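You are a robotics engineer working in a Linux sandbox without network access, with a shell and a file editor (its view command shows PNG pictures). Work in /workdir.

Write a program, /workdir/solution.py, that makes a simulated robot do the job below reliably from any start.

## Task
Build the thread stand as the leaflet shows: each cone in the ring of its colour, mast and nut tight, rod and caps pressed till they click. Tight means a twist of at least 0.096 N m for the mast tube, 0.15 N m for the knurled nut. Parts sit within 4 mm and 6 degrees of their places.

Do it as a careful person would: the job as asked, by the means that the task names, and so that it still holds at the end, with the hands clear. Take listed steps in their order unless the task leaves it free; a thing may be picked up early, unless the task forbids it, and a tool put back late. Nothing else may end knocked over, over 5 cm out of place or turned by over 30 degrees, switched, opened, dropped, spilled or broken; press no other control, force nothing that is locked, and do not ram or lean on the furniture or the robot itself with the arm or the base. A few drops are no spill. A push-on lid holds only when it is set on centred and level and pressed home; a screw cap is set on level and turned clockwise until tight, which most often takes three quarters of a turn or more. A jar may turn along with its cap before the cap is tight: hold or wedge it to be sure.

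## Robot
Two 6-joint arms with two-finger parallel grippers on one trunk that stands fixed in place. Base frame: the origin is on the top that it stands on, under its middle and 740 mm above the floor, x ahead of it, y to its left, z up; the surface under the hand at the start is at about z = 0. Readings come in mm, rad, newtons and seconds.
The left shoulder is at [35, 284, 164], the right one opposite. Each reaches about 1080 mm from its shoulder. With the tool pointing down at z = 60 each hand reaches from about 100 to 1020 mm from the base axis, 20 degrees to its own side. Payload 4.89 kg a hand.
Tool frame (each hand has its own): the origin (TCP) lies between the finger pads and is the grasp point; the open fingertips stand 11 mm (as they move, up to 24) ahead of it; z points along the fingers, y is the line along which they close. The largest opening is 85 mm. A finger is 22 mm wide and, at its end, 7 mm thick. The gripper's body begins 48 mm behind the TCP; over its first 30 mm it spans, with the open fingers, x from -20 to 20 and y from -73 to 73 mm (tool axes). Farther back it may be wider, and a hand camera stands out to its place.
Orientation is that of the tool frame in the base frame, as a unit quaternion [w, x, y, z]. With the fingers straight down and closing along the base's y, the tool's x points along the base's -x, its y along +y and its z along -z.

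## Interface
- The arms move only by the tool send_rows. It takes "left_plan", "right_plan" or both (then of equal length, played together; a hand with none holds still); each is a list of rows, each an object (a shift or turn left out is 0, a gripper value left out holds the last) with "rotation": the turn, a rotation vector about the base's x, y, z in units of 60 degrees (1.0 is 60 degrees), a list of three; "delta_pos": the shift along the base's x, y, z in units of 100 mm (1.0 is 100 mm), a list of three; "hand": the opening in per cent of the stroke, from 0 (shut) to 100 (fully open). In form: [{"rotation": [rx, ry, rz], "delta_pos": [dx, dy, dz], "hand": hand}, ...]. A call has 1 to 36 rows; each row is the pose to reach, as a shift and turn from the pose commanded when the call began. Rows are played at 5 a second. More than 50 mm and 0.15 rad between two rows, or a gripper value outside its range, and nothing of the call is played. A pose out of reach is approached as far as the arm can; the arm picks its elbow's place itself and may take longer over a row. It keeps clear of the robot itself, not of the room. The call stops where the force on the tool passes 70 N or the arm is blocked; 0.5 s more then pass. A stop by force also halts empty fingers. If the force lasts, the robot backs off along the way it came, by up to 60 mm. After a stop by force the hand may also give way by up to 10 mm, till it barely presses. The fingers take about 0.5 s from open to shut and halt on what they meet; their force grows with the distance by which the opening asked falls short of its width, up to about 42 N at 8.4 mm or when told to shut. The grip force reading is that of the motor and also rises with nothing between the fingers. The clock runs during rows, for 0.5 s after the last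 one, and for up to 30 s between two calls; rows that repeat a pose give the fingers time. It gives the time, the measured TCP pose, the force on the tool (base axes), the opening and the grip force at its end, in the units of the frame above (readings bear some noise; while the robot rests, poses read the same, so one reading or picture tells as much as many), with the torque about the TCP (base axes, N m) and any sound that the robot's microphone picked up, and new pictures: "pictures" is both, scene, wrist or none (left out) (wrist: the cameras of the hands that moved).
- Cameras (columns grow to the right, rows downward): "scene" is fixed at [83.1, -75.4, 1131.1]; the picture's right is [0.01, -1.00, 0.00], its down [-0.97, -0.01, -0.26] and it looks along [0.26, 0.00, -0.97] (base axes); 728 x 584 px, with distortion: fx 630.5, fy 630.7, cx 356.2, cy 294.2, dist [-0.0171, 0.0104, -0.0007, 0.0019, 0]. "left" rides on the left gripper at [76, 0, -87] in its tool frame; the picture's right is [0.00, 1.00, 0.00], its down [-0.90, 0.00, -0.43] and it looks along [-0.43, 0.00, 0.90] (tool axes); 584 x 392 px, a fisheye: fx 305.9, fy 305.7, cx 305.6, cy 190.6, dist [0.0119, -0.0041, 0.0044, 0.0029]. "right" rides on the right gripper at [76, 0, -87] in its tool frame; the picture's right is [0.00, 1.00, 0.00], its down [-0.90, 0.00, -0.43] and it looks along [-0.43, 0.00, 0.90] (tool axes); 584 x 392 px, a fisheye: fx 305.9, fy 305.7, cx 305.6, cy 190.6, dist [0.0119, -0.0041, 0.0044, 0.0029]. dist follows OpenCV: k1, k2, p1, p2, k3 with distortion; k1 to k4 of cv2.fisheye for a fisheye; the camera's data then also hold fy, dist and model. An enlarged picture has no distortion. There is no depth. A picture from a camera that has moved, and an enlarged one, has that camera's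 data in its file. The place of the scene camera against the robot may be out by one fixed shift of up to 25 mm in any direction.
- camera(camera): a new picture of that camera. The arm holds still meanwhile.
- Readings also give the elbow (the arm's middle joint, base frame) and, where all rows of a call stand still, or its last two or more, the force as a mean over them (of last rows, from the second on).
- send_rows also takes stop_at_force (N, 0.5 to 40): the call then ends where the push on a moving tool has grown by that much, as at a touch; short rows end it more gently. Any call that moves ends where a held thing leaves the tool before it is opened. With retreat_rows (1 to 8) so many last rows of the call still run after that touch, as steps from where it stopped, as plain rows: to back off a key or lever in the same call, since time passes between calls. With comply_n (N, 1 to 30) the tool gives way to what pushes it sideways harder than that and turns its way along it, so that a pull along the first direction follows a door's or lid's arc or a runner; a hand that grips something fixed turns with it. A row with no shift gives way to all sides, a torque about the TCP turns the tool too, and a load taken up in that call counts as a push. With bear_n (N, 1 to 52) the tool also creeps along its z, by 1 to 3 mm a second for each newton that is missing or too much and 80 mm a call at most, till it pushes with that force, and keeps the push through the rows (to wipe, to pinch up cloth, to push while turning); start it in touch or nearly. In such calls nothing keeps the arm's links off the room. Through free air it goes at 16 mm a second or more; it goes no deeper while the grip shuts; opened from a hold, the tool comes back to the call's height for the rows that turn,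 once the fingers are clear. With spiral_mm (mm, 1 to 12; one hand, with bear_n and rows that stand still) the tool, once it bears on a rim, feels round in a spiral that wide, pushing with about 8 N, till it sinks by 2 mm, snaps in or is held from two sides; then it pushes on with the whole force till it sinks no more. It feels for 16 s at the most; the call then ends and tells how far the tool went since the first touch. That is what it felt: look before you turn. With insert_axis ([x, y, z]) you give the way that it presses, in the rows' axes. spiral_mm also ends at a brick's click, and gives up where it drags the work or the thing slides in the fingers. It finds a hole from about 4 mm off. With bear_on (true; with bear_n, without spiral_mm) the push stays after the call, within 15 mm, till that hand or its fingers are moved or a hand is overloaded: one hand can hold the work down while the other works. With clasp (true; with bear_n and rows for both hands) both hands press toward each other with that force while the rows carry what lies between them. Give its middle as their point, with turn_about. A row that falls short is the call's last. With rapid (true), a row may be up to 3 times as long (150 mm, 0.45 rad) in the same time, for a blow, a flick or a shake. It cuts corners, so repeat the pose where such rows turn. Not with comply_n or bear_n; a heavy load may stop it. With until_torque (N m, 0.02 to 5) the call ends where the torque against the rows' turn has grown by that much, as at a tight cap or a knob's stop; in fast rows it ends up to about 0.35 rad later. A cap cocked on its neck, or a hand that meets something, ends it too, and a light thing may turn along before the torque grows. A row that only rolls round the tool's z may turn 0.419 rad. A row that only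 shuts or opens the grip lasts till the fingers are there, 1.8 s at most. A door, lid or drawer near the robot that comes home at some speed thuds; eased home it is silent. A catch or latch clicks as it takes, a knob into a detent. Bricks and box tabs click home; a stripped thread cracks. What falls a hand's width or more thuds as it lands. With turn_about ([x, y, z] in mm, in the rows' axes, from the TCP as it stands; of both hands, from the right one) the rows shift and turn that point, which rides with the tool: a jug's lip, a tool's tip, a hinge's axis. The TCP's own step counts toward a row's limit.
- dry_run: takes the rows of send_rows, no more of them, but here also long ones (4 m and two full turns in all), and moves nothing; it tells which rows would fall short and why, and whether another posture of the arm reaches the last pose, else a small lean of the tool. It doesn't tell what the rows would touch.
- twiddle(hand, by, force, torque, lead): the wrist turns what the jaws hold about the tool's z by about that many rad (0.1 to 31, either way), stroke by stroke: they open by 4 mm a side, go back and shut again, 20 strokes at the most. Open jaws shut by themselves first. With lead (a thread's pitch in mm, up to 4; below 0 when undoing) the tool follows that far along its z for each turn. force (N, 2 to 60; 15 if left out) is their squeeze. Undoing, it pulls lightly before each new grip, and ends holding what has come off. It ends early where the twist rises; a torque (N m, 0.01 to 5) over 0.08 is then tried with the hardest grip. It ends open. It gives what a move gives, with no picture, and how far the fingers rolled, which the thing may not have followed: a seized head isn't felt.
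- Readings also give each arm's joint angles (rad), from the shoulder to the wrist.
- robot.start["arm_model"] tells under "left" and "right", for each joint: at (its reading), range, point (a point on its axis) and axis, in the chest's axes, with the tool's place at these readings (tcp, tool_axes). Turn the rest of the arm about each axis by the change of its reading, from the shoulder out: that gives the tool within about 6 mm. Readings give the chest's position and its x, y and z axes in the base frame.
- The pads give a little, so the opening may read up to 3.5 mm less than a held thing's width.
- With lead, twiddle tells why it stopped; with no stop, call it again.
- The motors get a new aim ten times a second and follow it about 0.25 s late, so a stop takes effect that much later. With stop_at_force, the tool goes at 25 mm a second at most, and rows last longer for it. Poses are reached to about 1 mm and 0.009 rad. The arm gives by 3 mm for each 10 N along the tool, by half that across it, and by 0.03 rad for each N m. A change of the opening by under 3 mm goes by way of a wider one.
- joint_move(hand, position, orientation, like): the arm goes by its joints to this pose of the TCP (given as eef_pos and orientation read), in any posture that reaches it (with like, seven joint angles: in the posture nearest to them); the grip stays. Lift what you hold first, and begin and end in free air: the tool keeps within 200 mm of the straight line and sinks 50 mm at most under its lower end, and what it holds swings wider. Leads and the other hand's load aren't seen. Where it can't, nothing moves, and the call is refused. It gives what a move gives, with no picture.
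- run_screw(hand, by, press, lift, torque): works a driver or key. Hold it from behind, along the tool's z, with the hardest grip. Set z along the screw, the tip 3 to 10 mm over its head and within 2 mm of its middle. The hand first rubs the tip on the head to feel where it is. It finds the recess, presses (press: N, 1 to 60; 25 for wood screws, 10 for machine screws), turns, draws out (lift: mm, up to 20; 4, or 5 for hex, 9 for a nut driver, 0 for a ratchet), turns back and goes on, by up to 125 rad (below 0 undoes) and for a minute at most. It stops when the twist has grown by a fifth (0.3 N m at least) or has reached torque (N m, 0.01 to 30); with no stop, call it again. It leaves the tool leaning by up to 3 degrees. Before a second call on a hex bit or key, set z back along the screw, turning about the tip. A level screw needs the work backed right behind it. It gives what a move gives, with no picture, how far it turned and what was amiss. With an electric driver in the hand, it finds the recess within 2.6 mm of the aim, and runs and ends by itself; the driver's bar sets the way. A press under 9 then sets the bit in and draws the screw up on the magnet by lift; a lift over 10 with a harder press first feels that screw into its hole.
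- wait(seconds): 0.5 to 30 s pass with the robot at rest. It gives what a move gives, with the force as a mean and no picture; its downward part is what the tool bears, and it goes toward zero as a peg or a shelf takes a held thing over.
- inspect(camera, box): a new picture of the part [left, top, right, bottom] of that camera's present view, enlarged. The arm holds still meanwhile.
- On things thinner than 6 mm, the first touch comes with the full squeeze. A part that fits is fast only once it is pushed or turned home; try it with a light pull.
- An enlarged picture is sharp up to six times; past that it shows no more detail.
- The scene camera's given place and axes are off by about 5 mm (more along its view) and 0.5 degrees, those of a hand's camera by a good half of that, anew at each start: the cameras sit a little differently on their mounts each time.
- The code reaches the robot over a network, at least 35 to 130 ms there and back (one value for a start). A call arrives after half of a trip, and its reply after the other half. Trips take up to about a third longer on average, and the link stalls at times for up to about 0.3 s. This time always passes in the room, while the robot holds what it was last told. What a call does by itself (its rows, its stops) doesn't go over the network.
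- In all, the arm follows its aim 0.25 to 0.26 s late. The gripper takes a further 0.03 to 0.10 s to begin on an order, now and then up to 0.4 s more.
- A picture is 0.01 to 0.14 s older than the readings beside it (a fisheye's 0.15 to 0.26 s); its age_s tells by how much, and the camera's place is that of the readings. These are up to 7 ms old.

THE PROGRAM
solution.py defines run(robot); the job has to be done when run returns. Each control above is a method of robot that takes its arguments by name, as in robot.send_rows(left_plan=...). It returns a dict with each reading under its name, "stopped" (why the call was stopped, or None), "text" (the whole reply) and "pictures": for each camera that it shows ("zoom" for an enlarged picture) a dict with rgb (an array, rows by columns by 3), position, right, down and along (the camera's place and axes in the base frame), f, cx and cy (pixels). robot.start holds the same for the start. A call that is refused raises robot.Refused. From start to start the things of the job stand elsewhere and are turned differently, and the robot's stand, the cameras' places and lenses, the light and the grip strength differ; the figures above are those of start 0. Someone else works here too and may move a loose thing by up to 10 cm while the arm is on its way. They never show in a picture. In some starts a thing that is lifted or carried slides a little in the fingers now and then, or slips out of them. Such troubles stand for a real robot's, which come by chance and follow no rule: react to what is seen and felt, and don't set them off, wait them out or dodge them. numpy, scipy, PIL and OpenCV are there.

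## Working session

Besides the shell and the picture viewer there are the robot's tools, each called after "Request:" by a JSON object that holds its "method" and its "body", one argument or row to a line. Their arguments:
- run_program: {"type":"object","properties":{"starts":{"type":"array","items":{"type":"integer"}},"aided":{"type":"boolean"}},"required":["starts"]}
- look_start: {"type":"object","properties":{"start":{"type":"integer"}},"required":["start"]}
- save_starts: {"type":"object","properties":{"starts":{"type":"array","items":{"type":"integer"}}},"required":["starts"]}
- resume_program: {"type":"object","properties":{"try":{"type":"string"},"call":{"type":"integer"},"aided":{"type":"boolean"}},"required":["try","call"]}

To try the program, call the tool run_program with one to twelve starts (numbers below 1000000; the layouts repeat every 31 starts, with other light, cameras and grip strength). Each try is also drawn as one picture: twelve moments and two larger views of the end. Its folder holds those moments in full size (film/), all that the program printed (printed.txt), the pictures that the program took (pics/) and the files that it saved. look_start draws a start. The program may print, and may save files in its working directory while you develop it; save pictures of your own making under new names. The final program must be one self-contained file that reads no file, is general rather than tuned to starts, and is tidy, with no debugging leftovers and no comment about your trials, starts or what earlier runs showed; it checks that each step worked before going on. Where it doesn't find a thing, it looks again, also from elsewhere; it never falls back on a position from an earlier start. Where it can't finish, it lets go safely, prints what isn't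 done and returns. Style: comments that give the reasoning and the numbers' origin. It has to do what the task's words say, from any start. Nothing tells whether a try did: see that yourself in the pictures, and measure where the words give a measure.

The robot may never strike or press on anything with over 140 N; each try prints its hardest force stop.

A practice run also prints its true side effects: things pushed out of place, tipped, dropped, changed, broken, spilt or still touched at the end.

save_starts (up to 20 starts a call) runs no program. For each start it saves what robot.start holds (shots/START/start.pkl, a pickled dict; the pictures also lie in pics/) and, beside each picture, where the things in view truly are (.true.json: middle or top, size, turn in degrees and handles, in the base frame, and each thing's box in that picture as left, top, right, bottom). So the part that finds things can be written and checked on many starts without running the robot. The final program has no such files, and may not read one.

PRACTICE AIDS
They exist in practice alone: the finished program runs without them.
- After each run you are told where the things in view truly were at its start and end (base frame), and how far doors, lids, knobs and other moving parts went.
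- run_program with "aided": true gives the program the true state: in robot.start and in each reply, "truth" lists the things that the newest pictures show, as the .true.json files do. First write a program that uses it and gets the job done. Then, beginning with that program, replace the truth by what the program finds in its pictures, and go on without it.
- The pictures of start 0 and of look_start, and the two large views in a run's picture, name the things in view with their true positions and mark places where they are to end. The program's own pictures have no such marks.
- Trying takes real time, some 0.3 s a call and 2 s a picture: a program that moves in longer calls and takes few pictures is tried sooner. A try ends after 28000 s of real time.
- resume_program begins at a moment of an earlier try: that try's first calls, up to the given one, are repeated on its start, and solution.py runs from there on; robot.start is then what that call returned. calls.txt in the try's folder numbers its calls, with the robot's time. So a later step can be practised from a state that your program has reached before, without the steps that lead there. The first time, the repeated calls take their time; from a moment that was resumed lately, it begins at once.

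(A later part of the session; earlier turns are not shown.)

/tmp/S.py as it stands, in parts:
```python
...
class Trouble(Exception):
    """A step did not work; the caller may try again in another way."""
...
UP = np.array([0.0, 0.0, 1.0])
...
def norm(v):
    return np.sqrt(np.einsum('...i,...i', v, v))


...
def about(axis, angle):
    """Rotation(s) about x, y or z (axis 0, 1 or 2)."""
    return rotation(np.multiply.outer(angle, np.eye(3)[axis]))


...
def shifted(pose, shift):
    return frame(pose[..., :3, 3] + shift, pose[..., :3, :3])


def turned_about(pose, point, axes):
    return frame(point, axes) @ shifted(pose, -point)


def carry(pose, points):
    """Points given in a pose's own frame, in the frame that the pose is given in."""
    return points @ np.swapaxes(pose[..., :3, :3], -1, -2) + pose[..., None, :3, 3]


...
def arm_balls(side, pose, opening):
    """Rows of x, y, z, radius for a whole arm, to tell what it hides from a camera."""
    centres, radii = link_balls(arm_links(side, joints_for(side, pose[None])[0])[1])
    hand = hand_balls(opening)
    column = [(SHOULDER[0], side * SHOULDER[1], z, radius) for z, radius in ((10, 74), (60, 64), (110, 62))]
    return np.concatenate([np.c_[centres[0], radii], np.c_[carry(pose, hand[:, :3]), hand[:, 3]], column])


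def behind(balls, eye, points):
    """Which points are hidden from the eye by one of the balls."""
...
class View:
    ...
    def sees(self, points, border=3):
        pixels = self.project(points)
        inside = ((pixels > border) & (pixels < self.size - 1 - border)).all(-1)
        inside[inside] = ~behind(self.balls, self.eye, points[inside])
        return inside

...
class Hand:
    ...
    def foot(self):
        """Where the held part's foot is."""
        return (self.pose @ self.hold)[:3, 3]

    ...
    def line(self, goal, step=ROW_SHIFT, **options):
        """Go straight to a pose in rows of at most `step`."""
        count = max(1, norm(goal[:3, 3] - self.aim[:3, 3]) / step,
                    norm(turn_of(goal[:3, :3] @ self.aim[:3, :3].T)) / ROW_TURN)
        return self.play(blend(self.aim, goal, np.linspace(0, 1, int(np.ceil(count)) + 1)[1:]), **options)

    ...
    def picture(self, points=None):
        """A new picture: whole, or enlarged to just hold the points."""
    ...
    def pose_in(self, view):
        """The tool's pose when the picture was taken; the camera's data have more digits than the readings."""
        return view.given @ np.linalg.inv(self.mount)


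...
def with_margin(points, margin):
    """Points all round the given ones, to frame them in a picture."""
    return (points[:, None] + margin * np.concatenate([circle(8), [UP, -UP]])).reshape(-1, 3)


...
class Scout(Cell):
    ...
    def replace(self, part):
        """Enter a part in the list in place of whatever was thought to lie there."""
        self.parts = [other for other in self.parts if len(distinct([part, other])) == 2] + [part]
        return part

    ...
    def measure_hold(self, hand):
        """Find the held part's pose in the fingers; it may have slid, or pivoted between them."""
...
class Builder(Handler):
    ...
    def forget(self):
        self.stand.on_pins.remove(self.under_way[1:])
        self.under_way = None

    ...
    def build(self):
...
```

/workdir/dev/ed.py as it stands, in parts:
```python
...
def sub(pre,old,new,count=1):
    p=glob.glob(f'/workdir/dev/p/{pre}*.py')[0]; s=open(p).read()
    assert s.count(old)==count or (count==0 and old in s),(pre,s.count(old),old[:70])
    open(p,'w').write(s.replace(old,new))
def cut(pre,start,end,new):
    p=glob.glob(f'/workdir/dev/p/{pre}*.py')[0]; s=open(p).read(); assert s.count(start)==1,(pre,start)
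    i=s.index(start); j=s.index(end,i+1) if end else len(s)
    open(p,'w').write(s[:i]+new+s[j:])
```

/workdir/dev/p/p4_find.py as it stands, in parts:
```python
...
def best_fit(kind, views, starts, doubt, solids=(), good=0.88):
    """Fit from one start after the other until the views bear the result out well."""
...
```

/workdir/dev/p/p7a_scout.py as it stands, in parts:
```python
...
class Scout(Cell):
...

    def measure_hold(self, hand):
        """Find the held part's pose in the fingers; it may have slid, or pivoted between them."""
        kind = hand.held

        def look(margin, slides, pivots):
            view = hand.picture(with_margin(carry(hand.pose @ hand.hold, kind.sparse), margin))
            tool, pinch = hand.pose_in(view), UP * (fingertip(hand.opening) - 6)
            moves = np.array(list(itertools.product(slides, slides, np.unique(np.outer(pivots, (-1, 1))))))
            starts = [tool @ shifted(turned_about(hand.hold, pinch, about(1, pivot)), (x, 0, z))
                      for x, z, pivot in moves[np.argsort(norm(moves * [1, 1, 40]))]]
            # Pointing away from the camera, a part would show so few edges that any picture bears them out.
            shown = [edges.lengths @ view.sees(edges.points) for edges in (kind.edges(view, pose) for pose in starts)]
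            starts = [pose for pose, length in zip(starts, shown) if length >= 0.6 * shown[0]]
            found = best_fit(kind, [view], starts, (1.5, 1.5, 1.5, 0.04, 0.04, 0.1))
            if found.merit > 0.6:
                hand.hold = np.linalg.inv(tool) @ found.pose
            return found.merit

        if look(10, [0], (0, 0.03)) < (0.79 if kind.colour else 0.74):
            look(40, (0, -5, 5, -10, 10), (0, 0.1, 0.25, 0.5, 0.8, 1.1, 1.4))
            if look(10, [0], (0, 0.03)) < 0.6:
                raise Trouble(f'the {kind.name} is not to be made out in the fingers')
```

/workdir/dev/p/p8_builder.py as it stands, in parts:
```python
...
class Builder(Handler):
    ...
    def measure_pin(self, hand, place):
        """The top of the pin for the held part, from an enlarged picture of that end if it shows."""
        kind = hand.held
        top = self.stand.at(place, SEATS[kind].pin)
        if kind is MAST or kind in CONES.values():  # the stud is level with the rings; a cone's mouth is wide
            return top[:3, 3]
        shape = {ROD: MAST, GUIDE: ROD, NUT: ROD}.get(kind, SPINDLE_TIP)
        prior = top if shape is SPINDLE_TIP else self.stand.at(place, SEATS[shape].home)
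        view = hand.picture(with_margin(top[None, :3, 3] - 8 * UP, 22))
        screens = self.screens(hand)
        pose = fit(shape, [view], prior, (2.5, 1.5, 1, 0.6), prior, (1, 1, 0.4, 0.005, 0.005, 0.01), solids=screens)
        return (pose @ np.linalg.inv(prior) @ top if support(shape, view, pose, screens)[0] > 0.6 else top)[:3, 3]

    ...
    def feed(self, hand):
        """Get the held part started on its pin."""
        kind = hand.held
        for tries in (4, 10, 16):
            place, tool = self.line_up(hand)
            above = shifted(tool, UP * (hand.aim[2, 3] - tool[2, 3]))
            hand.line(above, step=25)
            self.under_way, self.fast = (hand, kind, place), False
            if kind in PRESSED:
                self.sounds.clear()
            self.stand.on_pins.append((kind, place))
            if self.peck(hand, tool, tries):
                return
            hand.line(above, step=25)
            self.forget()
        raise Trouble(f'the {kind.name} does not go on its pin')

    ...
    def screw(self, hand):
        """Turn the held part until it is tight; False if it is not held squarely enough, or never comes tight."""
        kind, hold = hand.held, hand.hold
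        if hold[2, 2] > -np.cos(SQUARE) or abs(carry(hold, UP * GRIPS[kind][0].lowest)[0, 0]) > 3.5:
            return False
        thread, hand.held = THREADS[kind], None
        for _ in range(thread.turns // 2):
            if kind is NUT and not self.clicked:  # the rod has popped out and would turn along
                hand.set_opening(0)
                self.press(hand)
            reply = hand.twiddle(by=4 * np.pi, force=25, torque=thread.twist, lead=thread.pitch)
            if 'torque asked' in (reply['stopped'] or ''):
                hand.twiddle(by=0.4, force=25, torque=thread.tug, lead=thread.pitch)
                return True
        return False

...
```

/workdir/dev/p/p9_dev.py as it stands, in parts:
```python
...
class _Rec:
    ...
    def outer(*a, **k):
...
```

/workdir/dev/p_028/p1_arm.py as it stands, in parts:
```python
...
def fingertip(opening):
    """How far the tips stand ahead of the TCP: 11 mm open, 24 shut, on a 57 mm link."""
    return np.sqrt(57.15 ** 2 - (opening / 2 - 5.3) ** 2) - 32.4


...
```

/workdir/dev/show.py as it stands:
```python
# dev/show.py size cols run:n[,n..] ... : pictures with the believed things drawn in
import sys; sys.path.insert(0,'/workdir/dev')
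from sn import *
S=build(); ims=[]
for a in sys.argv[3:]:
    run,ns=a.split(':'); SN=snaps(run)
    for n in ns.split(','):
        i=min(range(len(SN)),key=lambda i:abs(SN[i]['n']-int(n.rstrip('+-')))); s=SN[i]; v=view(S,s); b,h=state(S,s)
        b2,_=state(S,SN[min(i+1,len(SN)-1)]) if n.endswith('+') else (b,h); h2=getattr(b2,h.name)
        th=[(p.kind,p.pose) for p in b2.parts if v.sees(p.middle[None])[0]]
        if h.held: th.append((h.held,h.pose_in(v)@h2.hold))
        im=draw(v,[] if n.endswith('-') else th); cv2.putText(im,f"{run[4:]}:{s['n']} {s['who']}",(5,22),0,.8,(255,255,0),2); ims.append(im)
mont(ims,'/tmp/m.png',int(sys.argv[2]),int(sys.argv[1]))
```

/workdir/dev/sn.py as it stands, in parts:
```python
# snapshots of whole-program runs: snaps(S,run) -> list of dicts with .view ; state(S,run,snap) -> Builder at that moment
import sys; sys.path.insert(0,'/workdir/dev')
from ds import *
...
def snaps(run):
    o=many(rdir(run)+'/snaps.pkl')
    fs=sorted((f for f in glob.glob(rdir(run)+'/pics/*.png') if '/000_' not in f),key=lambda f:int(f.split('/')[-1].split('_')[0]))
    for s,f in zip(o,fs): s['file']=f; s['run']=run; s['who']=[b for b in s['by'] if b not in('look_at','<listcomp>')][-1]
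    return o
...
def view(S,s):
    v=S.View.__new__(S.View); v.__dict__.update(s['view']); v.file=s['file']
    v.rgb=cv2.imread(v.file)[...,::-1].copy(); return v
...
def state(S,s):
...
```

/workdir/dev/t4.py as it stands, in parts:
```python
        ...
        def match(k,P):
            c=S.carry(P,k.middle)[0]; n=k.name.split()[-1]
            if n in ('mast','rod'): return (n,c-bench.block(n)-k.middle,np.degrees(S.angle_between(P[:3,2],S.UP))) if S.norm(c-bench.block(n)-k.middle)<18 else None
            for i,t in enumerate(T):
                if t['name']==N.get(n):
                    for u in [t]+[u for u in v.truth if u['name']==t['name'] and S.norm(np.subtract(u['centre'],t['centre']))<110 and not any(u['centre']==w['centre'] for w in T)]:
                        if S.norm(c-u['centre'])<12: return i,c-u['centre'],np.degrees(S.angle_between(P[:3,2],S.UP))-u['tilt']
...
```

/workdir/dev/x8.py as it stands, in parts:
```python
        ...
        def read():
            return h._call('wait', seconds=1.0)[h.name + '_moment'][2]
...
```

```bash
cd /workdir; cat > dev/holds.py <<'E'
import sys,re,glob,numpy as np,collections
M=collections.defaultdict(list)
for d in sorted(sum((glob.glob(f'/workdir/runs/{r}_*') for r in sys.argv[1:]),[])):
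    try: L=open(d+'/out.txt').read().splitlines()
    except Exception: continue
    kind=None; prev=0
    for l in L:
        m=re.match(r'\[(\d+) (\d+)s\] close_on (.*) w',l)
        if m: kind=m[3].split()[-1]; first=True
        m=re.match(r'\[(\d+) (\d+)s\] measure_hold m([\d.]+) foot(\[.*?\]) d(\[.*?\]) axis(\[.*?\])',l)
        if m and kind:
            dd=np.array(eval(m[5])); 
            if first: M[kind].append(float(m[3]))
            first=False
            if np.linalg.norm(dd)>5: print(d.split('/')[-1],kind,l[:130])
for k,v in M.items(): print(k,len(v),np.percentile(v,[0,5,25,50,75,100]).round(2))
E
python3 dev/holds.py 02 021 022 023 024 025 026 027 028 029 030
```

```text
021_start36 mast [184 216s] measure_hold m0.85 foot[5.5, 0.5, 146.6] d[5.3, 0.5, -4.5] axis[-0.9, 0.1] 
021_start36 pad [404 634s] measure_hold m0.95 foot[-15.1, 0.5, 14.5] d[-2.4, 0.5, -7.6] axis[57.2, -0.7] 
021_start41 guide [961 1279s] measure_hold m0.88 foot[-0.2, -0.9, 22.7] d[-0.2, -0.1, -5.6] axis[0.1, -0.1] 
021_start55 mast [275 324s] measure_hold m0.89 foot[1.1, 0.1, 147.5] d[2.1, -0.1, -5.4] axis[0.3, -0.2] 
021_start59 mast [296 398s] measure_hold m0.89 foot[1.0, -1.0, 157.8] d[0.8, -0.2, 6.1] axis[-1.0, 0.1] 
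023_start40 guide [868 1145s] measure_hold m0.89 foot[-15.4, 0.1, 23.4] d[-7.4, 0.1, -5.1] axis[51.7, 0.3] (cpu 22)
023_start50 pad [296 449s] measure_hold m0.92 foot[-7.7, -0.5, 30.0] d[0.7, -0.5, 5.4] axis[28.9, 3.8] 
023_start60 rod [893 1186s] measure_hold m0.89 foot[-50.0, -2.0, 117.1] d[-50.7, -2.0, -6.2] axis[27.8, 0.5] 
023_start93 rod [866 1173s] measure_hold m0.93 foot[-52.1, 0.0, 113.5] d[-51.9, 0.0, -9.4] axis[28.6, 0.6] 
024_start65 cone [590 963s] measure_hold m0.88 foot[0.2, 1.1, 93.4] d[0.5, 0.3, 11.8] axis[-0.4, 0.0] (cpu 10)
024_start73 holder [427 646s] measure_hold m0.96 foot[-0.6, 0.6, 42.9] d[-0.5, 0.6, 5.5] axis[0.3, 0.4] 
024_start77 nut [1162 1725s] measure_hold m0.97 foot[1.2, 1.1, 34.6] d[1.5, 1.1, 5.6] axis[-0.4, -2.1] 
024_start84 cap [750 1093s] measure_hold m0.93 foot[-2.3, -0.5, 28.4] d[2.5, -0.5, -7.1] axis[14.9, -0.2] 
024_start85 pad [248 427s] measure_hold m0.94 foot[-4.0, -1.7, 23.8] d[4.6, -1.7, -1.9] axis[11.4, 12.3] 
024_start85 holder [390 649s] measure_hold m0.96 foot[-28.1, -0.1, 22.1] d[-2.1, -0.1, -4.8] axis[57.2, 0.4] (cpu 18)
026_start96 mast [202 323s] measure_hold m0.76 foot[-123.0, -0.1, 82.9] d[-4.1, -0.1, -4.3] axis[51.0, 0.6] 
026_start99 cap [770 1433s] measure_hold m0.84 foot[-9.1, 0.8, 40.2] d[-3.3, 0.8, 8.9] axis[15.5, -0.1] 
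026_start99 cap [882 1655s] measure_hold m0.95 foot[-7.7, 1.2, 36.7] d[-3.0, 1.2, 5.0] axis[14.8, -1.8] 
026_start99 cap [913 1696s] measure_hold m0.96 foot[-7.3, 0.9, 37.3] d[-2.5, 0.9, 5.5] axis[15.0, -0.8] 
026_start99 rod [1252 2215s] measure_hold m0.92 foot[-100.6, 0.9, 58.6] d[6.4, 0.9, 9.9] axis[53.6, -1.0] 
027_start132 guide [863 1218s] measure_hold m0.92 foot[-1.0, 0.4, 21.6] d[-0.8, 0.4, -5.6] axis[-1.0, -0.3] 
027_start133 mast [198 339s] measure_hold m0.85 foot[-134.6, 1.5, 48.4] d[-1.6, 1.5, -5.8] axis[56.1, 0.0] 
028_start146 cap [714 1071s] measure_hold m0.66 foot[-13.5, 0.4, 37.7] d[-3.1, 0.4, 4.1] axis[22.4, -0.7] 
028_start146 cap [727 1086s] measure_hold m0.87 foot[-9.3, 0.5, 30.2] d[5.7, -0.1, -10.7] axis[24.2, -1.7] 
030_start157 rod [825 1153s] measure_hold m0.70 foot[-88.9, -2.8, 55.5] d[-89.1, -2.8, -67.8] axis[51.2, 1.3] 
030_start157 rod [925 1254s] measure_hold m0.78 foot[-90.9, -2.9, 54.1] d[-3.7, -0.9, -6.7] axis[52.3, 1.4] 
030_start157 rod [982 1308s] measure_hold m0.85 foot[-69.2, -3.0, 96.8] d[27.0, -1.5, 51.1] axis[39.7, 1.4] 
030_start157 rod [1042 1365s] measure_hold m0.90 foot[-75.8, -3.0, 90.7] d[-4.3, 0.8, -4.1] axis[43.2, 1.4] 
030_start168 cap [780 1140s] measure_hold m0.91 foot[-4.4, 0.4, 35.5] d[-3.6, 0.4, 5.2] axis[0.2, 0.9] 
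030_start173 cone [119 159s] measure_hold m0.86 foot[-40.4, -0.1, 81.0] d[-2.8, -0.1, 5.8] axis[28.7, 0.4] 
cone 307 [0.72 0.82 0.85 0.86 0.88 0.95]
mast 82 [0.74 0.77 0.84 0.87 0.89 0.96]
pad 285 [0.75 0.82 0.87 0.91 0.93 0.97]
holder 300 [0.8  0.92 0.94 0.95 0.97 0.99]
cap 280 [0.66 0.83 0.91 0.94 0.95 0.99]
rod 71 [0.7  0.8  0.86 0.9  0.93 0.98]
guide 66 [0.77 0.81 0.87 0.89 0.9  0.95]
nut 98 [0.8  0.85 0.9  0.94 0.96 1.  ]
```

```bash
cd /workdir; grep -n -B8 -A10 "^\[893 " runs/023_start60/out.txt | cut -c1-150; echo; grep -n -B8 -A8 "^\[866 " runs/023_start93/out.txt | cut -c1-150; python3 dev/show.py 400 4 023_60:891,892,893 023_93:864,865,866 030_157:823-,824-
```

```text
353-[871 1164s] search missing [] 
354-[871 1164s] plan_grasp rod right c5 lean1 open26 direct=True 
355-[875 1168s] take_in rod[417, -296, 69] t1 m0.85 
356-[875 1168s] plan_grasp rod right c3 lean1 open26 direct=True 
357-[879 1172s] pin_down rod[417, -296, 70] t0 m0.89 d[0.1, 0.1, 0.9] 
358-[879 1172s] plan_grasp rod right c2 lean0 open26 direct=True 
359-[883 1178s] line F8 free short[-0.5, -0.6, -0.5] F[-0.4, 0.7, -0.1] 
360-[885 1179s] close_on rod w5.4 off[-0.5, -0.6, -0.4] F[0.2, 0.1, -0.1] 
361:[893 1186s] measure_hold m0.89 foot[-50.0, -2.0, 117.1] d[-50.7, -2.0, -6.2] axis[27.8, 0.5] 
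362-[894 1186s] fit_base 1v s1.00 d[0.2, -0.1, -0.4] 
363-[898 1193s] measure_hold m0.90 foot[-49.8, -0.1, 117.5] d[0.3, 1.9, 0.4] axis[27.7, -0.4] 
364-[899 1193s] fit_base 1v s0.94 d[-0.1, -0.2, 0.0] 
365-[900 1193s] measure_pin place 4 d[0.0, 0.0, 0.0] 
366-[904 1198s] line F4 free short[-0.2, 0.4, -0.2] F[0.9, -0.2, -1.1] foot z154.3 w5.4 
367-[909 1204s] line F4 free short[0.4, 0.4, 0.4] F[-0.2, 0.0, 0.9] foot z151.0 w5.4 
368-[909 1204s] peck rod True foot-top[2.8, 0.3, -15.6] 
369-[910 1206s] line F5 free short[0.2, 0.2, 0.0] F[-0.6, 0.0, -0.4] foot z136.6 w5.4 
370-[912 1207s] fit_base 1v s0.94 d[-0.5, -0.5, -0.5] 
371-[919 1214s] press False 

341-[842 1149s] search missing [] 
342-[842 1149s] plan_grasp rod right c4 lean1 open26 direct=True 
343-[846 1153s] take_in rod[471, -395, 69] t2 m0.83 
344-[846 1153s] plan_grasp rod right c2 lean2 open26 direct=True 
345-[851 1158s] pin_down rod[468, -394, 72] t1 m0.86 d[-3.0, 0.7, 2.6] 
346-[851 1158s] plan_grasp rod right c3 lean1 open26 direct=True 
347-[855 1165s] line F8 free short[-0.5, 0.1, -0.9] F[0.9, -0.4, 0.2] 
348-[857 1167s] close_on rod w5.6 off[-0.6, 0.1, -0.8] F[-0.1, -0.1, 0.7] 
349:[866 1173s] measure_hold m0.93 foot[-52.1, 0.0, 113.5] d[-51.9, 0.0, -9.4] axis[28.6, 0.6] 
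350-[867 1173s] fit_base 1v s1.00 d[-0.3, 0.4, -0.1] 
351-[871 1181s] measure_hold m0.92 foot[-52.1, -0.1, 113.5] d[0.0, -0.1, -0.0] axis[28.6, 0.6] 
352-[872 1181s] fit_base 1v s0.94 d[0.4, 0.4, -0.3] 
353-[873 1181s] measure_pin place 4 d[0.0, 0.0, 0.0] 
354-[878 1188s] line F4 free short[-0.3, -0.2, -0.3] F[-0.5, 0.1, 0.2] foot z154.2 w5.6 
355-[883 1193s] line F4 free short[0.1, 0.2, -0.6] F[-0.1, -0.2, -0.7] foot z149.8 w5.6 
356-[883 1193s] peck rod True foot-top[2.3, -0.9, -16.6] 
357-[884 1195s] line F5 free short[-0.1, 0.2, 0.1] F[0.8, -0.6, 0.2] foot z136.5 w5.6 
```

View /tmp/m.png

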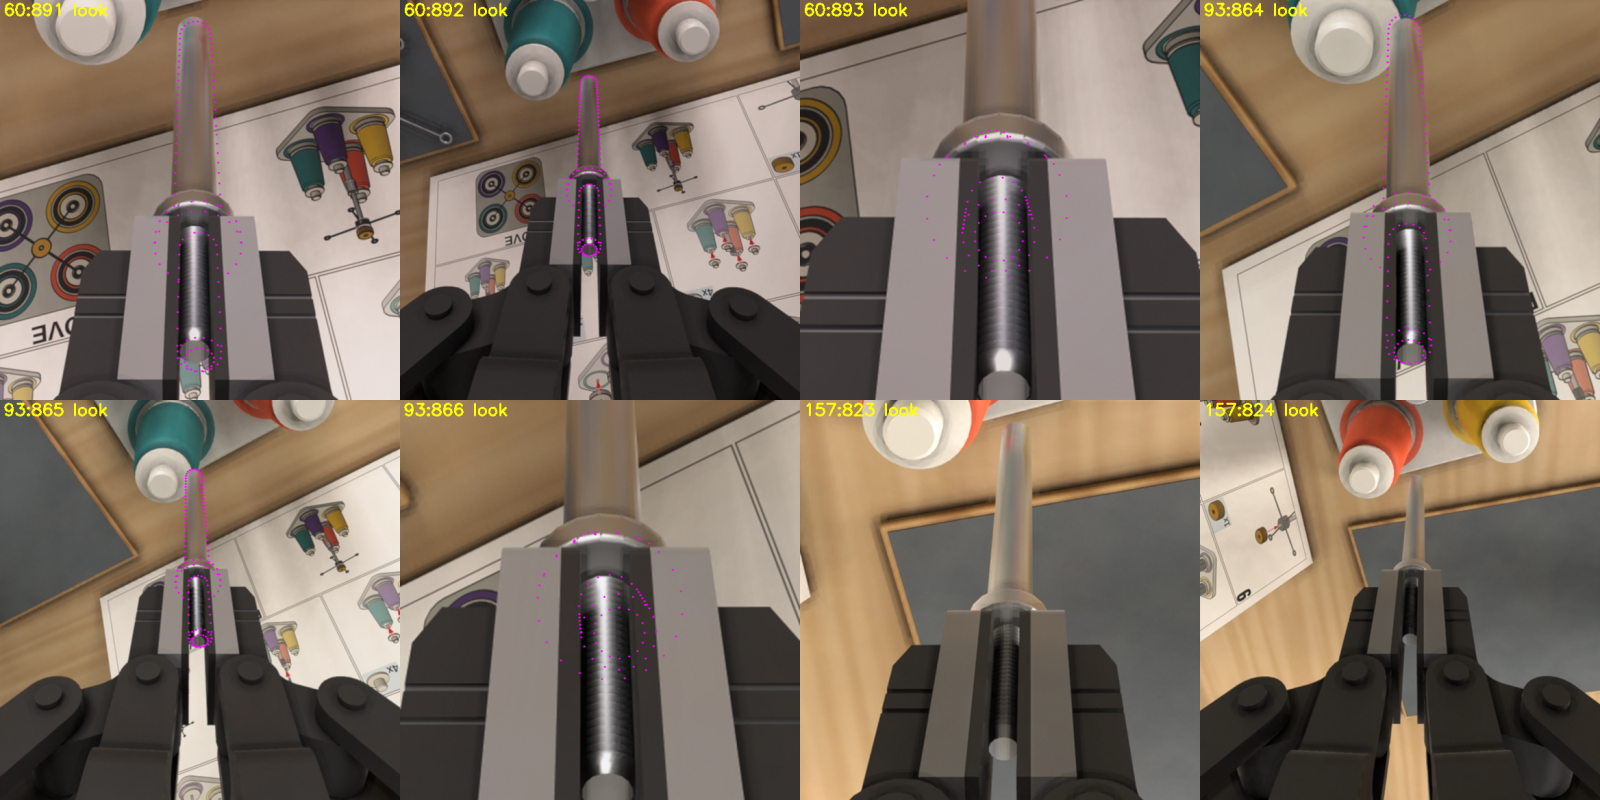

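```bash
cd /workdir; export OMP_NUM_THREADS=1 OPENBLAS_NUM_THREADS=1; cat > dev/holds2.py <<'E'
import sys; sys.path.insert(0,'/workdir/dev')
from sn import *
import collections
S=build(); M=collections.defaultdict(list)
for d in sorted(sum((glob.glob(f'/workdir/runs/{r}_*') for r in sys.argv[1:]),[])):
    try: SN=snaps(d)
    except Exception as e: continue
    last=None
    for s in SN:
        held=s['hands'][s['hand']]['held']
        if 'file' in s and s['who']=='look' and held in('rod','mast','guide') and held!=last:
            v=view(S,s); b,h=state(S,s); tool=h.pose_in(v); pinch=S.UP*(S.fingertip(h.opening)-6)
            starts=[tool@S.turned_about(h.hold,pinch,S.about(1,p)) for p in (0,-.03,.03)]
            f=S.best_fit(h.held,[v],starts,(1.5,1.5,1.5,.04,.04,.1))
            M[held].append((round(f.merit,2),d.split('/')[-1].replace('start',''),s['n']))
        if s.get('who')=='look' or not held: last=held
for k,v in M.items(): print(k,len(v),sorted(v)[:10])
E
python3 dev/holds2.py 021 022 023 024 025 026 027 028 029 030; grep -n "def close_fit" -A8 dev/p/p4_find.py; grep -n "def variety" -A8 dev/p/p6_cell.py; grep -n "def effort" -A12 dev/p/p6_cell.py;  grep -n "def behind" -A14 dev/p/p1_arm.py
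```

```text
mast 70 [(np.float64(0.69), '028_139', 204), (np.float64(0.72), '023_60', 146), (np.float64(0.74), '024_75', 112), (np.float64(0.76), '026_96', 202), (np.float64(0.77), '024_85', 123), (np.float64(0.77), '027_131', 114), (np.float64(0.77), '030_168', 117), (np.float64(0.78), '024_64', 114), (np.float64(0.8), '023_86', 120), (np.float64(0.8), '023_93', 117)]
rod 63 [(np.float64(0.57), '030_176', 893), (np.float64(0.69), '030_157', 823), (np.float64(0.72), '026_99', 1250), (np.float64(0.74), '027_128', 803), (np.float64(0.75), '023_60', 891), (np.float64(0.75), '023_93', 864), (np.float64(0.79), '030_184', 810), (np.float64(0.8), '026_96', 285), (np.float64(0.81), '024_77', 1025), (np.float64(0.81), '028_142', 912)]
guide 59 [(np.float64(0.33), '027_133', 928), (np.float64(0.39), '023_40', 866), (np.float64(0.52), '027_132', 861), (np.float64(0.66), '027_133', 973), (np.float64(0.7), '027_134', 941), (np.float64(0.71), '030_181', 1042), (np.float64(0.77), '029_17', 290), (np.float64(0.79), '023_51', 866), (np.float64(0.79), '028_136', 952), (np.float64(0.81), '024_87', 1023)]
93:def close_fit(kind, views, pose, prior, doubt, solids=()):
94-    """The last, fine part of a fit. Ribs and wires, 2 mm thick, catch only from near: they get several starts."""
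95-    reaches = (1.3, 1.3) if kind.wires else (3, 2, 1.3)
96-    spins = np.arange(-2, 3) * 3.3 / kind.sprawl * (0.5 if kind.wires else 1) if kind.period else [0.0]
97-    options = [(fit(kind, views, pose @ spun, reaches, prior @ spun, doubt, solids=solids), prior @ spun)
98-               for spun in frame(axes=about(2, spins))]
99-    pose, prior = max(options, key=lambda option: len(options) > 1 and support(kind, views[-1], option[0])[0])
100-    return fit(kind, views, pose, (1.3, 0.8, 0.6), prior, doubt, solids=solids)
101-
36:    def variety(self, count):
37-        """Random costs that grow with the setbacks, so that a choice that failed is not just repeated."""
38-        return self.random.uniform(0, 12 * self.setbacks, count)
39-
40-    def obstacles(self, without=None):
41-        """All that stands on the table, less one loose part or one (kind, place) of the stand."""
42-        return (self.bench.furniture() + (self.stand.uprights(without) if self.stand else [])
43-                + [solid for part in self.parts if part is not without for solid in part.solids])
44-
189:    def effort(self, hand, poses):
190-        """About how many rows it takes the hand to get to each pose."""
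191-        roll = np.abs(joints_for(hand.side, poses)[0] - hand.joints) @ [0.3, 0, 0, 0.3, 0.3, 1]
192-        return norm(np.c_[(poses[:, :3, 3] - hand.aim[:3, 3]) / ROW_SHIFT, roll / ROW_TURN]) + self.variety(len(poses))
193-
194-    def viewpoints(self, hand, points, distance, slant, bearing):
195-        """Tool poses from which the camera has a free sight of the points, the best first.
196-
197-        The line of sight should be `slant` off the vertical, heading for `bearing` if one is given.
198-        """
199-        heading, lean, aside, farther = np.array(list(itertools.product(
200-            np.arange(24) * np.pi / 12, slant + np.array([0, -0.2, 0.2, 0.4, 0.6]), (0, -0.35, 0.35), (1, 1.3)))).T
201-        axes = about(2, heading) @ about(0, aside)
205:def behind(balls, eye, points):
206-    """Which points are hidden from the eye by one of the balls."""
207-    offsets = balls[:, :3] - eye
208-    ahead = norm(offsets) > balls[:, 3] + 5  # leaves out the camera's own housing
209-    offsets, radii = offsets[ahead], balls[ahead, 3]
210-    depths = unit(points - eye) @ offsets.T
211-    crossed = norm(offsets) ** 2 - depths ** 2 < (radii + 0.8) ** 2
212-    return (crossed & (depths > 0) & (depths < norm(points - eye)[..., None])).any(-1)
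213-
214-
```

```bash
cd /workdir; export OMP_NUM_THREADS=1 OPENBLAS_NUM_THREADS=1; cat dev/ed.py; grep -n "fit_base\|setback" runs/030_start181/out.txt | head -14 | cut -c1-160; python3 dev/show.py 400 4 030_176:893,894,895 028_139:204; grep -n -A3 "^\[895 " runs/030_start176/out.txt | cut -c1-150
```

```text
# sub(file_prefix, old, new): exact, unique replacement in dev/p
import glob
def sub(pre,old,new,count=1):
    p=glob.glob(f'/workdir/dev/p/{pre}*.py')[0]; s=open(p).read()
    assert s.count(old)==count or (count==0 and old in s),(pre,s.count(old),old[:70])
    open(p,'w').write(s.replace(old,new))
def cut(pre,start,end,new):
    p=glob.glob(f'/workdir/dev/p/{pre}*.py')[0]; s=open(p).read(); assert s.count(start)==1,(pre,start)
    i=s.index(start); j=s.index(end,i+1) if end else len(s)
    open(p,'w').write(s[:i]+new+s[j:])
7:[21 36s] fit_base 1v s0.96 d[-0.2, 0.1, -1.5] 
8:[40 54s] fit_base 4v s0.09 d[1.4, -0.3, -1.4] at [383.2, 13.3, -2.9] corr [-0.8, -2.7, -0.6, -0.2, 0.1, -0.1] 
9:setback: the right pictures of the base disagree
10:[44 58s] fit_base 1v s0.97 d[-0.3, -0.1, 0.1] 
11:[64 84s] fit_base 4v s0.96 d[-3.5, 0.3, 2.6] at [355.0, 10.8, 1.3] corr [0.8, 0.6, -2.8, -0.2, 0.2, -0.0] 
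12:[70 94s] fit_base 1v s0.98 d[0.0, 0.4, -3.8] 
13:[88 114s] fit_base 4v s0.94 d[-0.1, -0.2, 2.5] at [354.9, 11.9, -0.0] corr [0.8, -2.0, -3.9, -0.4, -0.1, 0.1] 
40:[167 226s] fit_base 1v s0.98 d[-0.1, -1.2, 1.2] 
52:[185 360s] fit_base 1v s0.95 d[-0.2, 0.0, -0.0] 
63:[208 386s] fit_base 1v s0.95 d[0.3, -0.3, -0.1] 
68:[216 396s] fit_base 1v s0.93 d[-0.5, -0.1, -0.2] 
69:[222 403s] fit_base 1v s0.94 d[0.3, 0.4, 0.1] 
80:[246 434s] fit_base 1v s0.97 d[-0.0, 1.4, -0.9] 
85:[255 445s] fit_base 1v s0.94 d[-1.0, -0.2, -0.2] 
343:[895 1224s] measure_hold m0.86 foot[-0.2, -1.6, 123.1] d[-0.4, -1.6, -0.3] axis[0.5, 0.0] 
344-[896 1224s] fit_base 1v s1.00 d[-0.1, -0.1, 0.1] 
345-[897 1224s] measure_pin place 4 d[0.1, 0.2, -0.0] 
346-[901 1230s] line F4 touch short[0.4, 0.5, 13.7] F[0.0, -0.3, 0.1] foot z167.9 w5.8 
```

View /tmp/m.png

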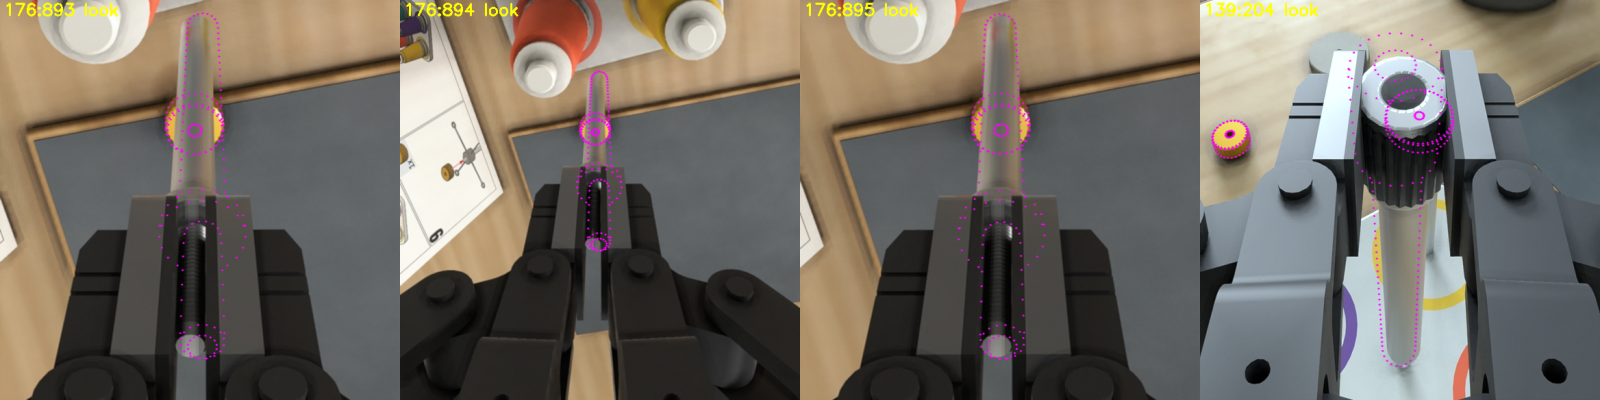

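```bash
cd /workdir; export OMP_NUM_THREADS=1 OPENBLAS_NUM_THREADS=1; cp -r dev/p dev/p_030; cat > /tmp/e.py <<'E'
import sys; sys.path.insert(0,'/workdir/dev')
from ed import *
cut('p7a','    def measure_hold(self, hand):',None,'''    def measure_hold(self, hand):
        """Find the held part's pose in the fingers; it may have slid, or pivoted between them."""
        kind = hand.held

        def look(margin=10, slides=(0,), pivots=(0, 0.03), needed=0.6):
            view = hand.picture(with_margin(carry(hand.pose @ hand.hold, kind.sparse), margin))
            tool, pinch = hand.pose_in(view), UP * (fingertip(hand.opening) - 6)
            moves = np.array(list(itertools.product(slides, slides, np.unique(np.outer(pivots, (-1, 1))))))
            starts = [tool @ shifted(turned_about(hand.hold, pinch, about(1, pivot)), (x, 0, z))
                      for x, z, pivot in moves[np.argsort(norm(moves * [1, 1, 40]))]]
            # Pointing away from the camera, a part shows few edges, and the slit between the fingers mimics those.
            shut = arm_balls(hand.side, tool, 0.0)
            shown = [edges.lengths @ (view.sees(edges.points) & ~behind(shut, view.eye, edges.points))
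                     for edges in (kind.edges(view, pose) for pose in starts)]
            starts = [pose for pose, length in zip(starts, shown) if length >= 0.6 * shown[0]]
            found = best_fit(kind, [view], starts, (1.5, 1.5, 1.5, 0.04, 0.04, 0.1))
            if found.merit > needed:
                hand.hold = np.linalg.inv(tool) @ found.pose
            return found.merit

        if look() > (0.79 if kind.colour else 0.74):  # bare metal mirrors its background, so its edges are weaker
            return
        for pivots, needed in (((0, 0.1, 0.2), 0.6), ((0, 0.35, 0.55, 0.8, 1.1, 1.4), 0.75)):  # far pivots are rare
            look(40, (0, -5, 5, -10, 10), pivots, needed)
            if look() > 0.6:
                return
        raise Trouble(f'the {kind.name} is not to be made out in the fingers')


''')
sub('p8','''        kind = hand.held
        for tries in (4, 10, 16):
''','''        kind, hold = hand.held, hand.hold
        for tries in (4, 10, 16):
''')
sub('p8','''            hand.line(above, step=25)
            self.forget()
''','''            hand.line(above, step=25)
            self.forget()
            hand.hold = hold  # its measure may have been at fault
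''')
E
python3 /tmp/e.py; cat > dev/holds3.py <<'E'
# replay the wide looks of earlier runs with the present measure_hold (first two pictures are as recorded)
import sys; sys.path.insert(0,'/workdir/dev')
from sn import *
S=build()
class Stop(Exception): pass
for d in sorted(sum((glob.glob(f'/workdir/runs/{r}_*') for r in sys.argv[1:]),[])):
    try: SN=[s for s in snaps(d) if 'file' in s]
    except Exception as e: continue
    for i,s in enumerate(SN[:-3]):
        if all(q['who']=='look' for q in SN[i:i+3]) and SN[i+2]['n']==s['n']+2:
            b,h=state(S,s); h0=h.hold.copy(); it=iter([SN[i],SN[i+1]]); ms=[]
            def pic(p=None):
                try: return view(S,next(it))
                except StopIteration: raise Stop
            h.picture=pic; bf=S.best_fit
            def bf2(*a,**k):
                r=bf(*a,**k); ms.append((len(a[2]),round(float(r.merit),2))); return r
            S.best_fit=bf2
            try: b.measure_hold(h)
            except Stop: pass
            S.best_fit=bf
            old=SN[i+3]['hands'][s['hand']]['hold']
            print(d.split('/')[-1].replace('start',''),s['n'],h.held.name,h0[:3,3].round(),ms,'new',(h.hold-h0)[:3,3].round(1),'old',(old-h0)[:3,3].round(1))
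E
python3 dev/holds3.py 023 024 026 027 028 030
```

```text
023_40 866 guide [-8. -0. 28.] [(3, 0.39), (125, 0.53)] new [0. 0. 0.] old [-7.4  0.1 -5.1]
023_48 231 pad [ 1. -0. 25.] [(3, 0.75), (125, 0.75)] new [ 0.1 -0.4 -0.8] old [ 0.1 -0.4 -0.8]
023_48 431 holder [-16.  -0.  38.] [(3, 0.69), (97, 0.94)] new [2.4 1.3 0.2] old [ 2.5  1.4 -0.2]
023_48 470 holder [-1.  0. 39.] [(3, 0.56), (111, 0.96)] new [0.  1.  4.9] old [0.  1.1 4.6]
023_50 294 pad [-8. -0. 25.] [(3, 0.66), (125, 0.89)] new [ 0.7 -0.1  6.3] old [ 0.7 -0.5  5.4]
023_51 866 guide [-1. -0. 27.] [(3, 0.79)] new [ 1.  -0.2  1.2] old [ 1.9 -0.2  0.3]
023_60 146 mast [  0.   0. 150.] [(3, 0.72), (118, 0.9)] new [ 3.8 -0.7 -5.9] old [ 2.9 -0.7 -3.5]
023_60 832 cap [-0.  0. 29.] [(3, 0.75), (88, 0.88)] new [ 0.2 -0.6  2.6] old [ 0.4 -0.5  1.9]
023_60 891 rod [  1.   0. 123.] [(3, 0.75)] new [ 0.9 -0.6  1.1] old [-50.7  -2.   -6.2]
023_86 430 holder [-7. -0. 39.] [(3, 0.71), (104, 0.94)] new [ 1.4 -1.2  0.8] old [ 1.4 -1.1  0.8]
023_90 513 pad [ 1. -0. 22.] [(3, 0.56), (125, 0.87)] new [-3.5 -0.6  0.9] old [-3.4 -0.5  0.8]
023_93 864 rod [ -0.   0. 123.] [(3, 0.75)] new [-0.7  0.2 -0.3] old [-51.9   0.   -9.4]
024_64 690 holder [-26.  -0.  27.] [(3, 0.66), (79, 0.92)] new [ 0.4  0.7 -1.5] old [-0.1  0.4 -0.8]
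024_65 588 purple cone [-0.  1. 82.] [(3, 0.45), (125, 0.89)] new [ 0.4  0.4 12.4] old [ 0.5  0.3 11.8]
024_65 625 yellow cone [-0.  0. 83.] [(3, 0.79), (125, 0.8)] new [-1.1 -0.2  0.3] old [ 0.2 -0.   0.1]
024_65 853 cap [-5.  0. 32.] [(3, 0.78), (87, 0.85)] new [ 1.2  1.3 -1.9] old [ 1.4  1.2 -2.2]
024_73 425 holder [-0.  0. 37.] [(3, 0.55), (109, 0.92)] new [-0.4  0.6  5.4] old [-0.5  0.6  5.5]
024_77 592 holder [-26.   0.  12.] [(3, 0.69), (80, 0.77)] new [-2.5  0.5  2.9] old [0.4 0.6 1.2]
024_77 823 cap [10.  0. 32.] [(3, 0.68), (105, 0.96)] new [2.6 1.5 0. ] old [1.8 1.6 0.9]
024_77 1160 nut [-0.  0. 29.] [(3, 0.6), (84, 0.96)] new [1.4 0.9 5.5] old [1.5 1.1 5.6]
024_84 262 pad [-3.  0. 24.] [(3, 0.78), (125, 0.9)] new [ 0.5  0.5 -5.2] old [ 0.1  0.6 -4.8]
024_84 422 holder [ 1.  0. 39.] [(3, 0.56), (118, 0.96)] new [ 1.5 -0.8 -2.2] old [ 1.5 -0.8 -2.1]
024_84 748 cap [-5.  0. 36.] [(3, 0.76), (87, 0.89)] new [ 2.6 -0.4 -7.3] old [ 2.5 -0.5 -7.1]
024_85 246 pad [-9.  0. 26.] [(3, 0.62), (125, 0.91)] new [ 4.5 -1.7 -1.9] old [ 4.6 -1.7 -1.9]
024_85 388 holder [-26.   0.  27.] [(3, 0.62), (77, 0.78)] new [-2.7 -0.2 -0.6] old [-2.1 -0.1 -4.8]
024_87 596 holder [-25.   0.  28.] [(3, 0.61), (78, 0.93)] new [-1.9 -0.3 -2.5] old [-2.2 -0.2 -2.4]
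024_87 1058 nut [-10.  -0.  30.] [(3, 0.79), (82, 0.9)] new [ 1.6 -1.5 -0.2] old [ 1.6 -1.6 -0.6]
026_110 910 holder [-27.  -0.  12.] [(3, 0.69), (75, 0.96)] new [-2.5  1.9 -1.5] old [-2.4  1.8 -1.4]
026_110 911 holder [-29.   1.  13.] [(3, 0.82)] new [-1.3 -0.2 -0.1] old [-0.3  0.3 -3. ]
026_96 634 holder [ 0. -0. 38.] [(3, 0.77), (109, 0.95)] new [-1.8  1.7 -0.3] old [-1.9  1.7 -0.1]
026_99 469 holder [-22.  -0.  33.] [(3, 0.62), (81, 0.92)] new [-0.1  0.8 -2.3] old [-0.6  0.8 -2.9]
026_99 768 cap [-6. -0. 31.] [(3, 0.74), (90, 0.84)] new [-3.9  0.8  9.6] old [-3.3  0.8  8.9]
026_99 880 cap [-5. -0. 32.] [(3, 0.73), (85, 0.91)] new [-3.4  1.1  5.7] old [-3.   1.2  5. ]
026_99 911 cap [-5.  0. 32.] [(3, 0.79), (82, 0.96)] new [-2.7  0.9  5.9] old [-2.5  0.9  5.5]
026_99 1250 rod [-107.   -0.   49.] [(3, 0.72), (74, 0.88)] new [ 2.   0.8 13.4] old [6.4 0.9 9.9]
027_127 589 teal cone [-1.  0. 82.] [(3, 0.76), (125, 0.83)] new [ 0.2  0.2 -0.4] old [ 0.1  0.3 -0.5]
027_128 420 holder [ 0. -0. 38.] [(3, 0.76), (112, 0.93)] new [-1.   1.  -0.1] old [-1.2  1.   0. ]
027_132 861 guide [-0.  0. 27.] [(3, 0.52), (125, 0.9)] new [-0.5  0.2 -5.7] old [-0.8  0.4 -5.6]
027_133 461 holder [-0. -0. 38.] [(3, 0.74), (108, 0.94)] new [-1.   1.5 -0.4] old [-1.1  1.5 -0.4]
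027_133 769 cap [-5.  0. 33.] [(3, 0.79), (88, 0.87)] new [-0.8  1.7  0.9] old [-1.1  1.7  1.3]
027_133 928 guide [-8.  0. 29.] [(3, 0.33), (125, 0.45)] new [0. 0. 0.] old [0. 0. 0.]
027_133 934 guide [-8.  0. 29.] [(3, 0.34), (125, 0.47)] new [0. 0. 0.] old [0. 0. 0.]
027_133 935 guide [-8.  0. 29.] [(3, 0.32), (125, 0.43)] new [0. 0. 0.] old [0. 0. 0.]
027_133 936 guide [-8.  0. 29.] [(3, 0.34), (125, 0.43)] new [0. 0. 0.] old [0. 0. 0.]
027_133 937 guide [-8.  0. 29.] [(3, 0.34), (125, 0.43)] new [0. 0. 0.] old [0. 0. 0.]
027_133 973 guide [-1.  0. 26.] [(3, 0.66), (125, 0.76)] new [-0.2 -0.3 -2.6] old [ 0.4  0.6 -3.9]
027_134 578 purple cone [-27.   0.  -5.] [(3, 0.78), (125, 0.85)] new [-0.2  0.3  0.9] old [-0.5  0.2  2.4]
027_134 587 purple cone [-27.   0.  -3.] [(3, 0.75), (125, 0.78)] new [ 3.3 -0.2 -3.5] old [ 2.5 -0.2 -2.8]
027_134 941 guide [-0. -0. 28.] [(3, 0.7), (125, 0.88)] new [1.5 0.8 1.1] old [1.9 0.8 0.4]
028_136 435 holder [-1. -0. 38.] [(3, 0.76), (110, 0.97)] new [-1.2  1.2 -0.3] old [-1.3  1.2 -0.2]
028_136 512 holder [ 0. -0. 37.] [(3, 0.77), (109, 0.96)] new [-1.3  1.2 -0.2] old [-1.4  1.2 -0. ]
028_139 204 mast [-134.   -0.   49.] [(3, 0.69), (74, 0.9)] new [-1.8  1.6  1.7] old [-3.8  1.6  2.4]
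028_146 712 cap [-10.  -0.  34.] [(3, 0.73), (82, 0.87)] new [-3.1  0.5  5. ] old [-3.1  0.4  4.1]
028_146 719 cap [-13.   0.  38.] [(3, 0.59), (74, 0.7)] new [ 0.4  0.2 -0.2] old [-1.5  0.2  3.2]
028_146 725 cap [-15.   1.  41.] [(2, 0.51), (72, 0.92)] new [  5.5  -0.1 -10.4] old [  5.7  -0.1 -10.7]
028_148 393 holder [-7. -0. 39.] [(3, 0.68), (105, 0.91)] new [ 1.3 -1.6  0.8] old [ 1.2 -1.6  0.9]
028_148 451 holder [-12.  -0.  39.] [(3, 0.68), (101, 0.94)] new [ 1.3 -1.6  0.4] old [ 1.5 -1.6  0.2]
028_151 173 pad [-4.  0. 25.] [(3, 0.73), (125, 0.93)] new [-1.9 -1.4 -0.6] old [-2.1 -1.4 -0.3]
028_151 268 pad [-5. -0. 25.] [(3, 0.7), (125, 0.9)] new [-2.7 -0.4  3.7] old [-2.4 -0.2  3.2]
028_151 315 pad [ 6. -0. 26.] [(3, 0.79), (119, 0.95)] new [-0.8 -1.6 -1.4] old [-1.1 -1.5 -1. ]
028_152 693 teal cone [-20.   0.  82.] [(3, 0.76), (125, 0.81)] new [-1.   0.1  1.5] old [-0.9  0.1  1.7]
030_157 823 rod [  0.   0. 123.] [(3, 0.69), (112, 0.69)] new [-1.   1.6  0.6] old [-89.1  -2.8 -67.8]
030_157 980 rod [-96.  -1.  46.] [(3, 0.74), (103, 0.76)] new [ 2.8 -1.1  3.9] old [27.  -1.5 51.1]
030_168 200 pad [-5. -0. 25.] [(3, 0.76), (125, 0.86)] new [0.3 0.3 1.4] old [0.1 0.5 1.7]
030_168 304 pad [-14.   0.  23.] [(3, 0.79), (125, 0.87)] new [ 0.4  0.2 -0.1] old [0.7 0.3 0.2]
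030_168 530 purple cone [-0.  0. 82.] [(3, 0.68), (125, 0.8)] new [ 1.5  0.1 -2.1] old [ 1.2  0.3 -1.6]
030_168 778 cap [-1. -0. 30.] [(3, 0.62), (86, 0.88)] new [-3.2 -0.3  5. ] old [-3.6  0.4  5.2]
030_173 117 yellow cone [-38.  -0.  75.] [(3, 0.53), (117, 0.88)] new [-2.9 -0.1  5.8] old [-2.8 -0.1  5.8]
030_176 416 holder [-1. -0. 38.] [(3, 0.67), (113, 0.9)] new [ 1.4 -1.6  1.6] old [ 1.1 -1.5  2. ]
030_176 458 holder [-15.  -0.  38.] [(3, 0.69), (100, 0.95)] new [ 1.5 -1.6  0.4] old [ 1.6 -1.5  0.3]
030_176 893 rod [  0.  -0. 123.] [(3, 0.57), (112, 0.92)] new [-0.3 -2.2  0. ] old [-0.4 -1.6 -0.3]
030_178 160 pad [-1.  0. 23.] [(3, 0.55), (125, 0.86)] new [-2.7  0.3 -1.2] old [-3.   0.3 -0.9]
030_180 420 holder [ 1. -0. 37.] [(3, 0.78), (108, 0.93)] new [-0.8 -1.3 -0.7] old [-0.8 -1.3 -0.9]
030_181 325 pad [-4. -0. 25.] [(3, 0.58), (125, 0.92)] new [ 2.4 -0.6 -0.3] old [ 2.6 -0.6 -0.7]
030_181 452 holder [-16.   0.  37.] [(3, 0.76), (90, 0.94)] new [-1.2 -1.1 -1.1] old [-0.9 -1.  -1.5]
030_181 1042 guide [ 0.  0. 27.] [(3, 0.71), (125, 0.83)] new [-0.6 -1.3 -1.7] old [-0.7 -1.2 -1.9]
030_183 567 holder [-7.  0. 39.] [(3, 0.69), (106, 0.92)] new [0.8 1.1 1.9] old [0.4 1.1 2.5]
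030_183 793 yellow cone [-0.  0. 83.] [(3, 0.68), (125, 0.88)] new [ 1.8  0.5 -1.8] old [ 1.5  0.6 -1.4]
030_184 229 pad [-4.  0. 24.] [(3, 0.78), (125, 0.87)] new [-2.1 -0.5 -1.7] old [-2.1 -0.4 -1.7]
```

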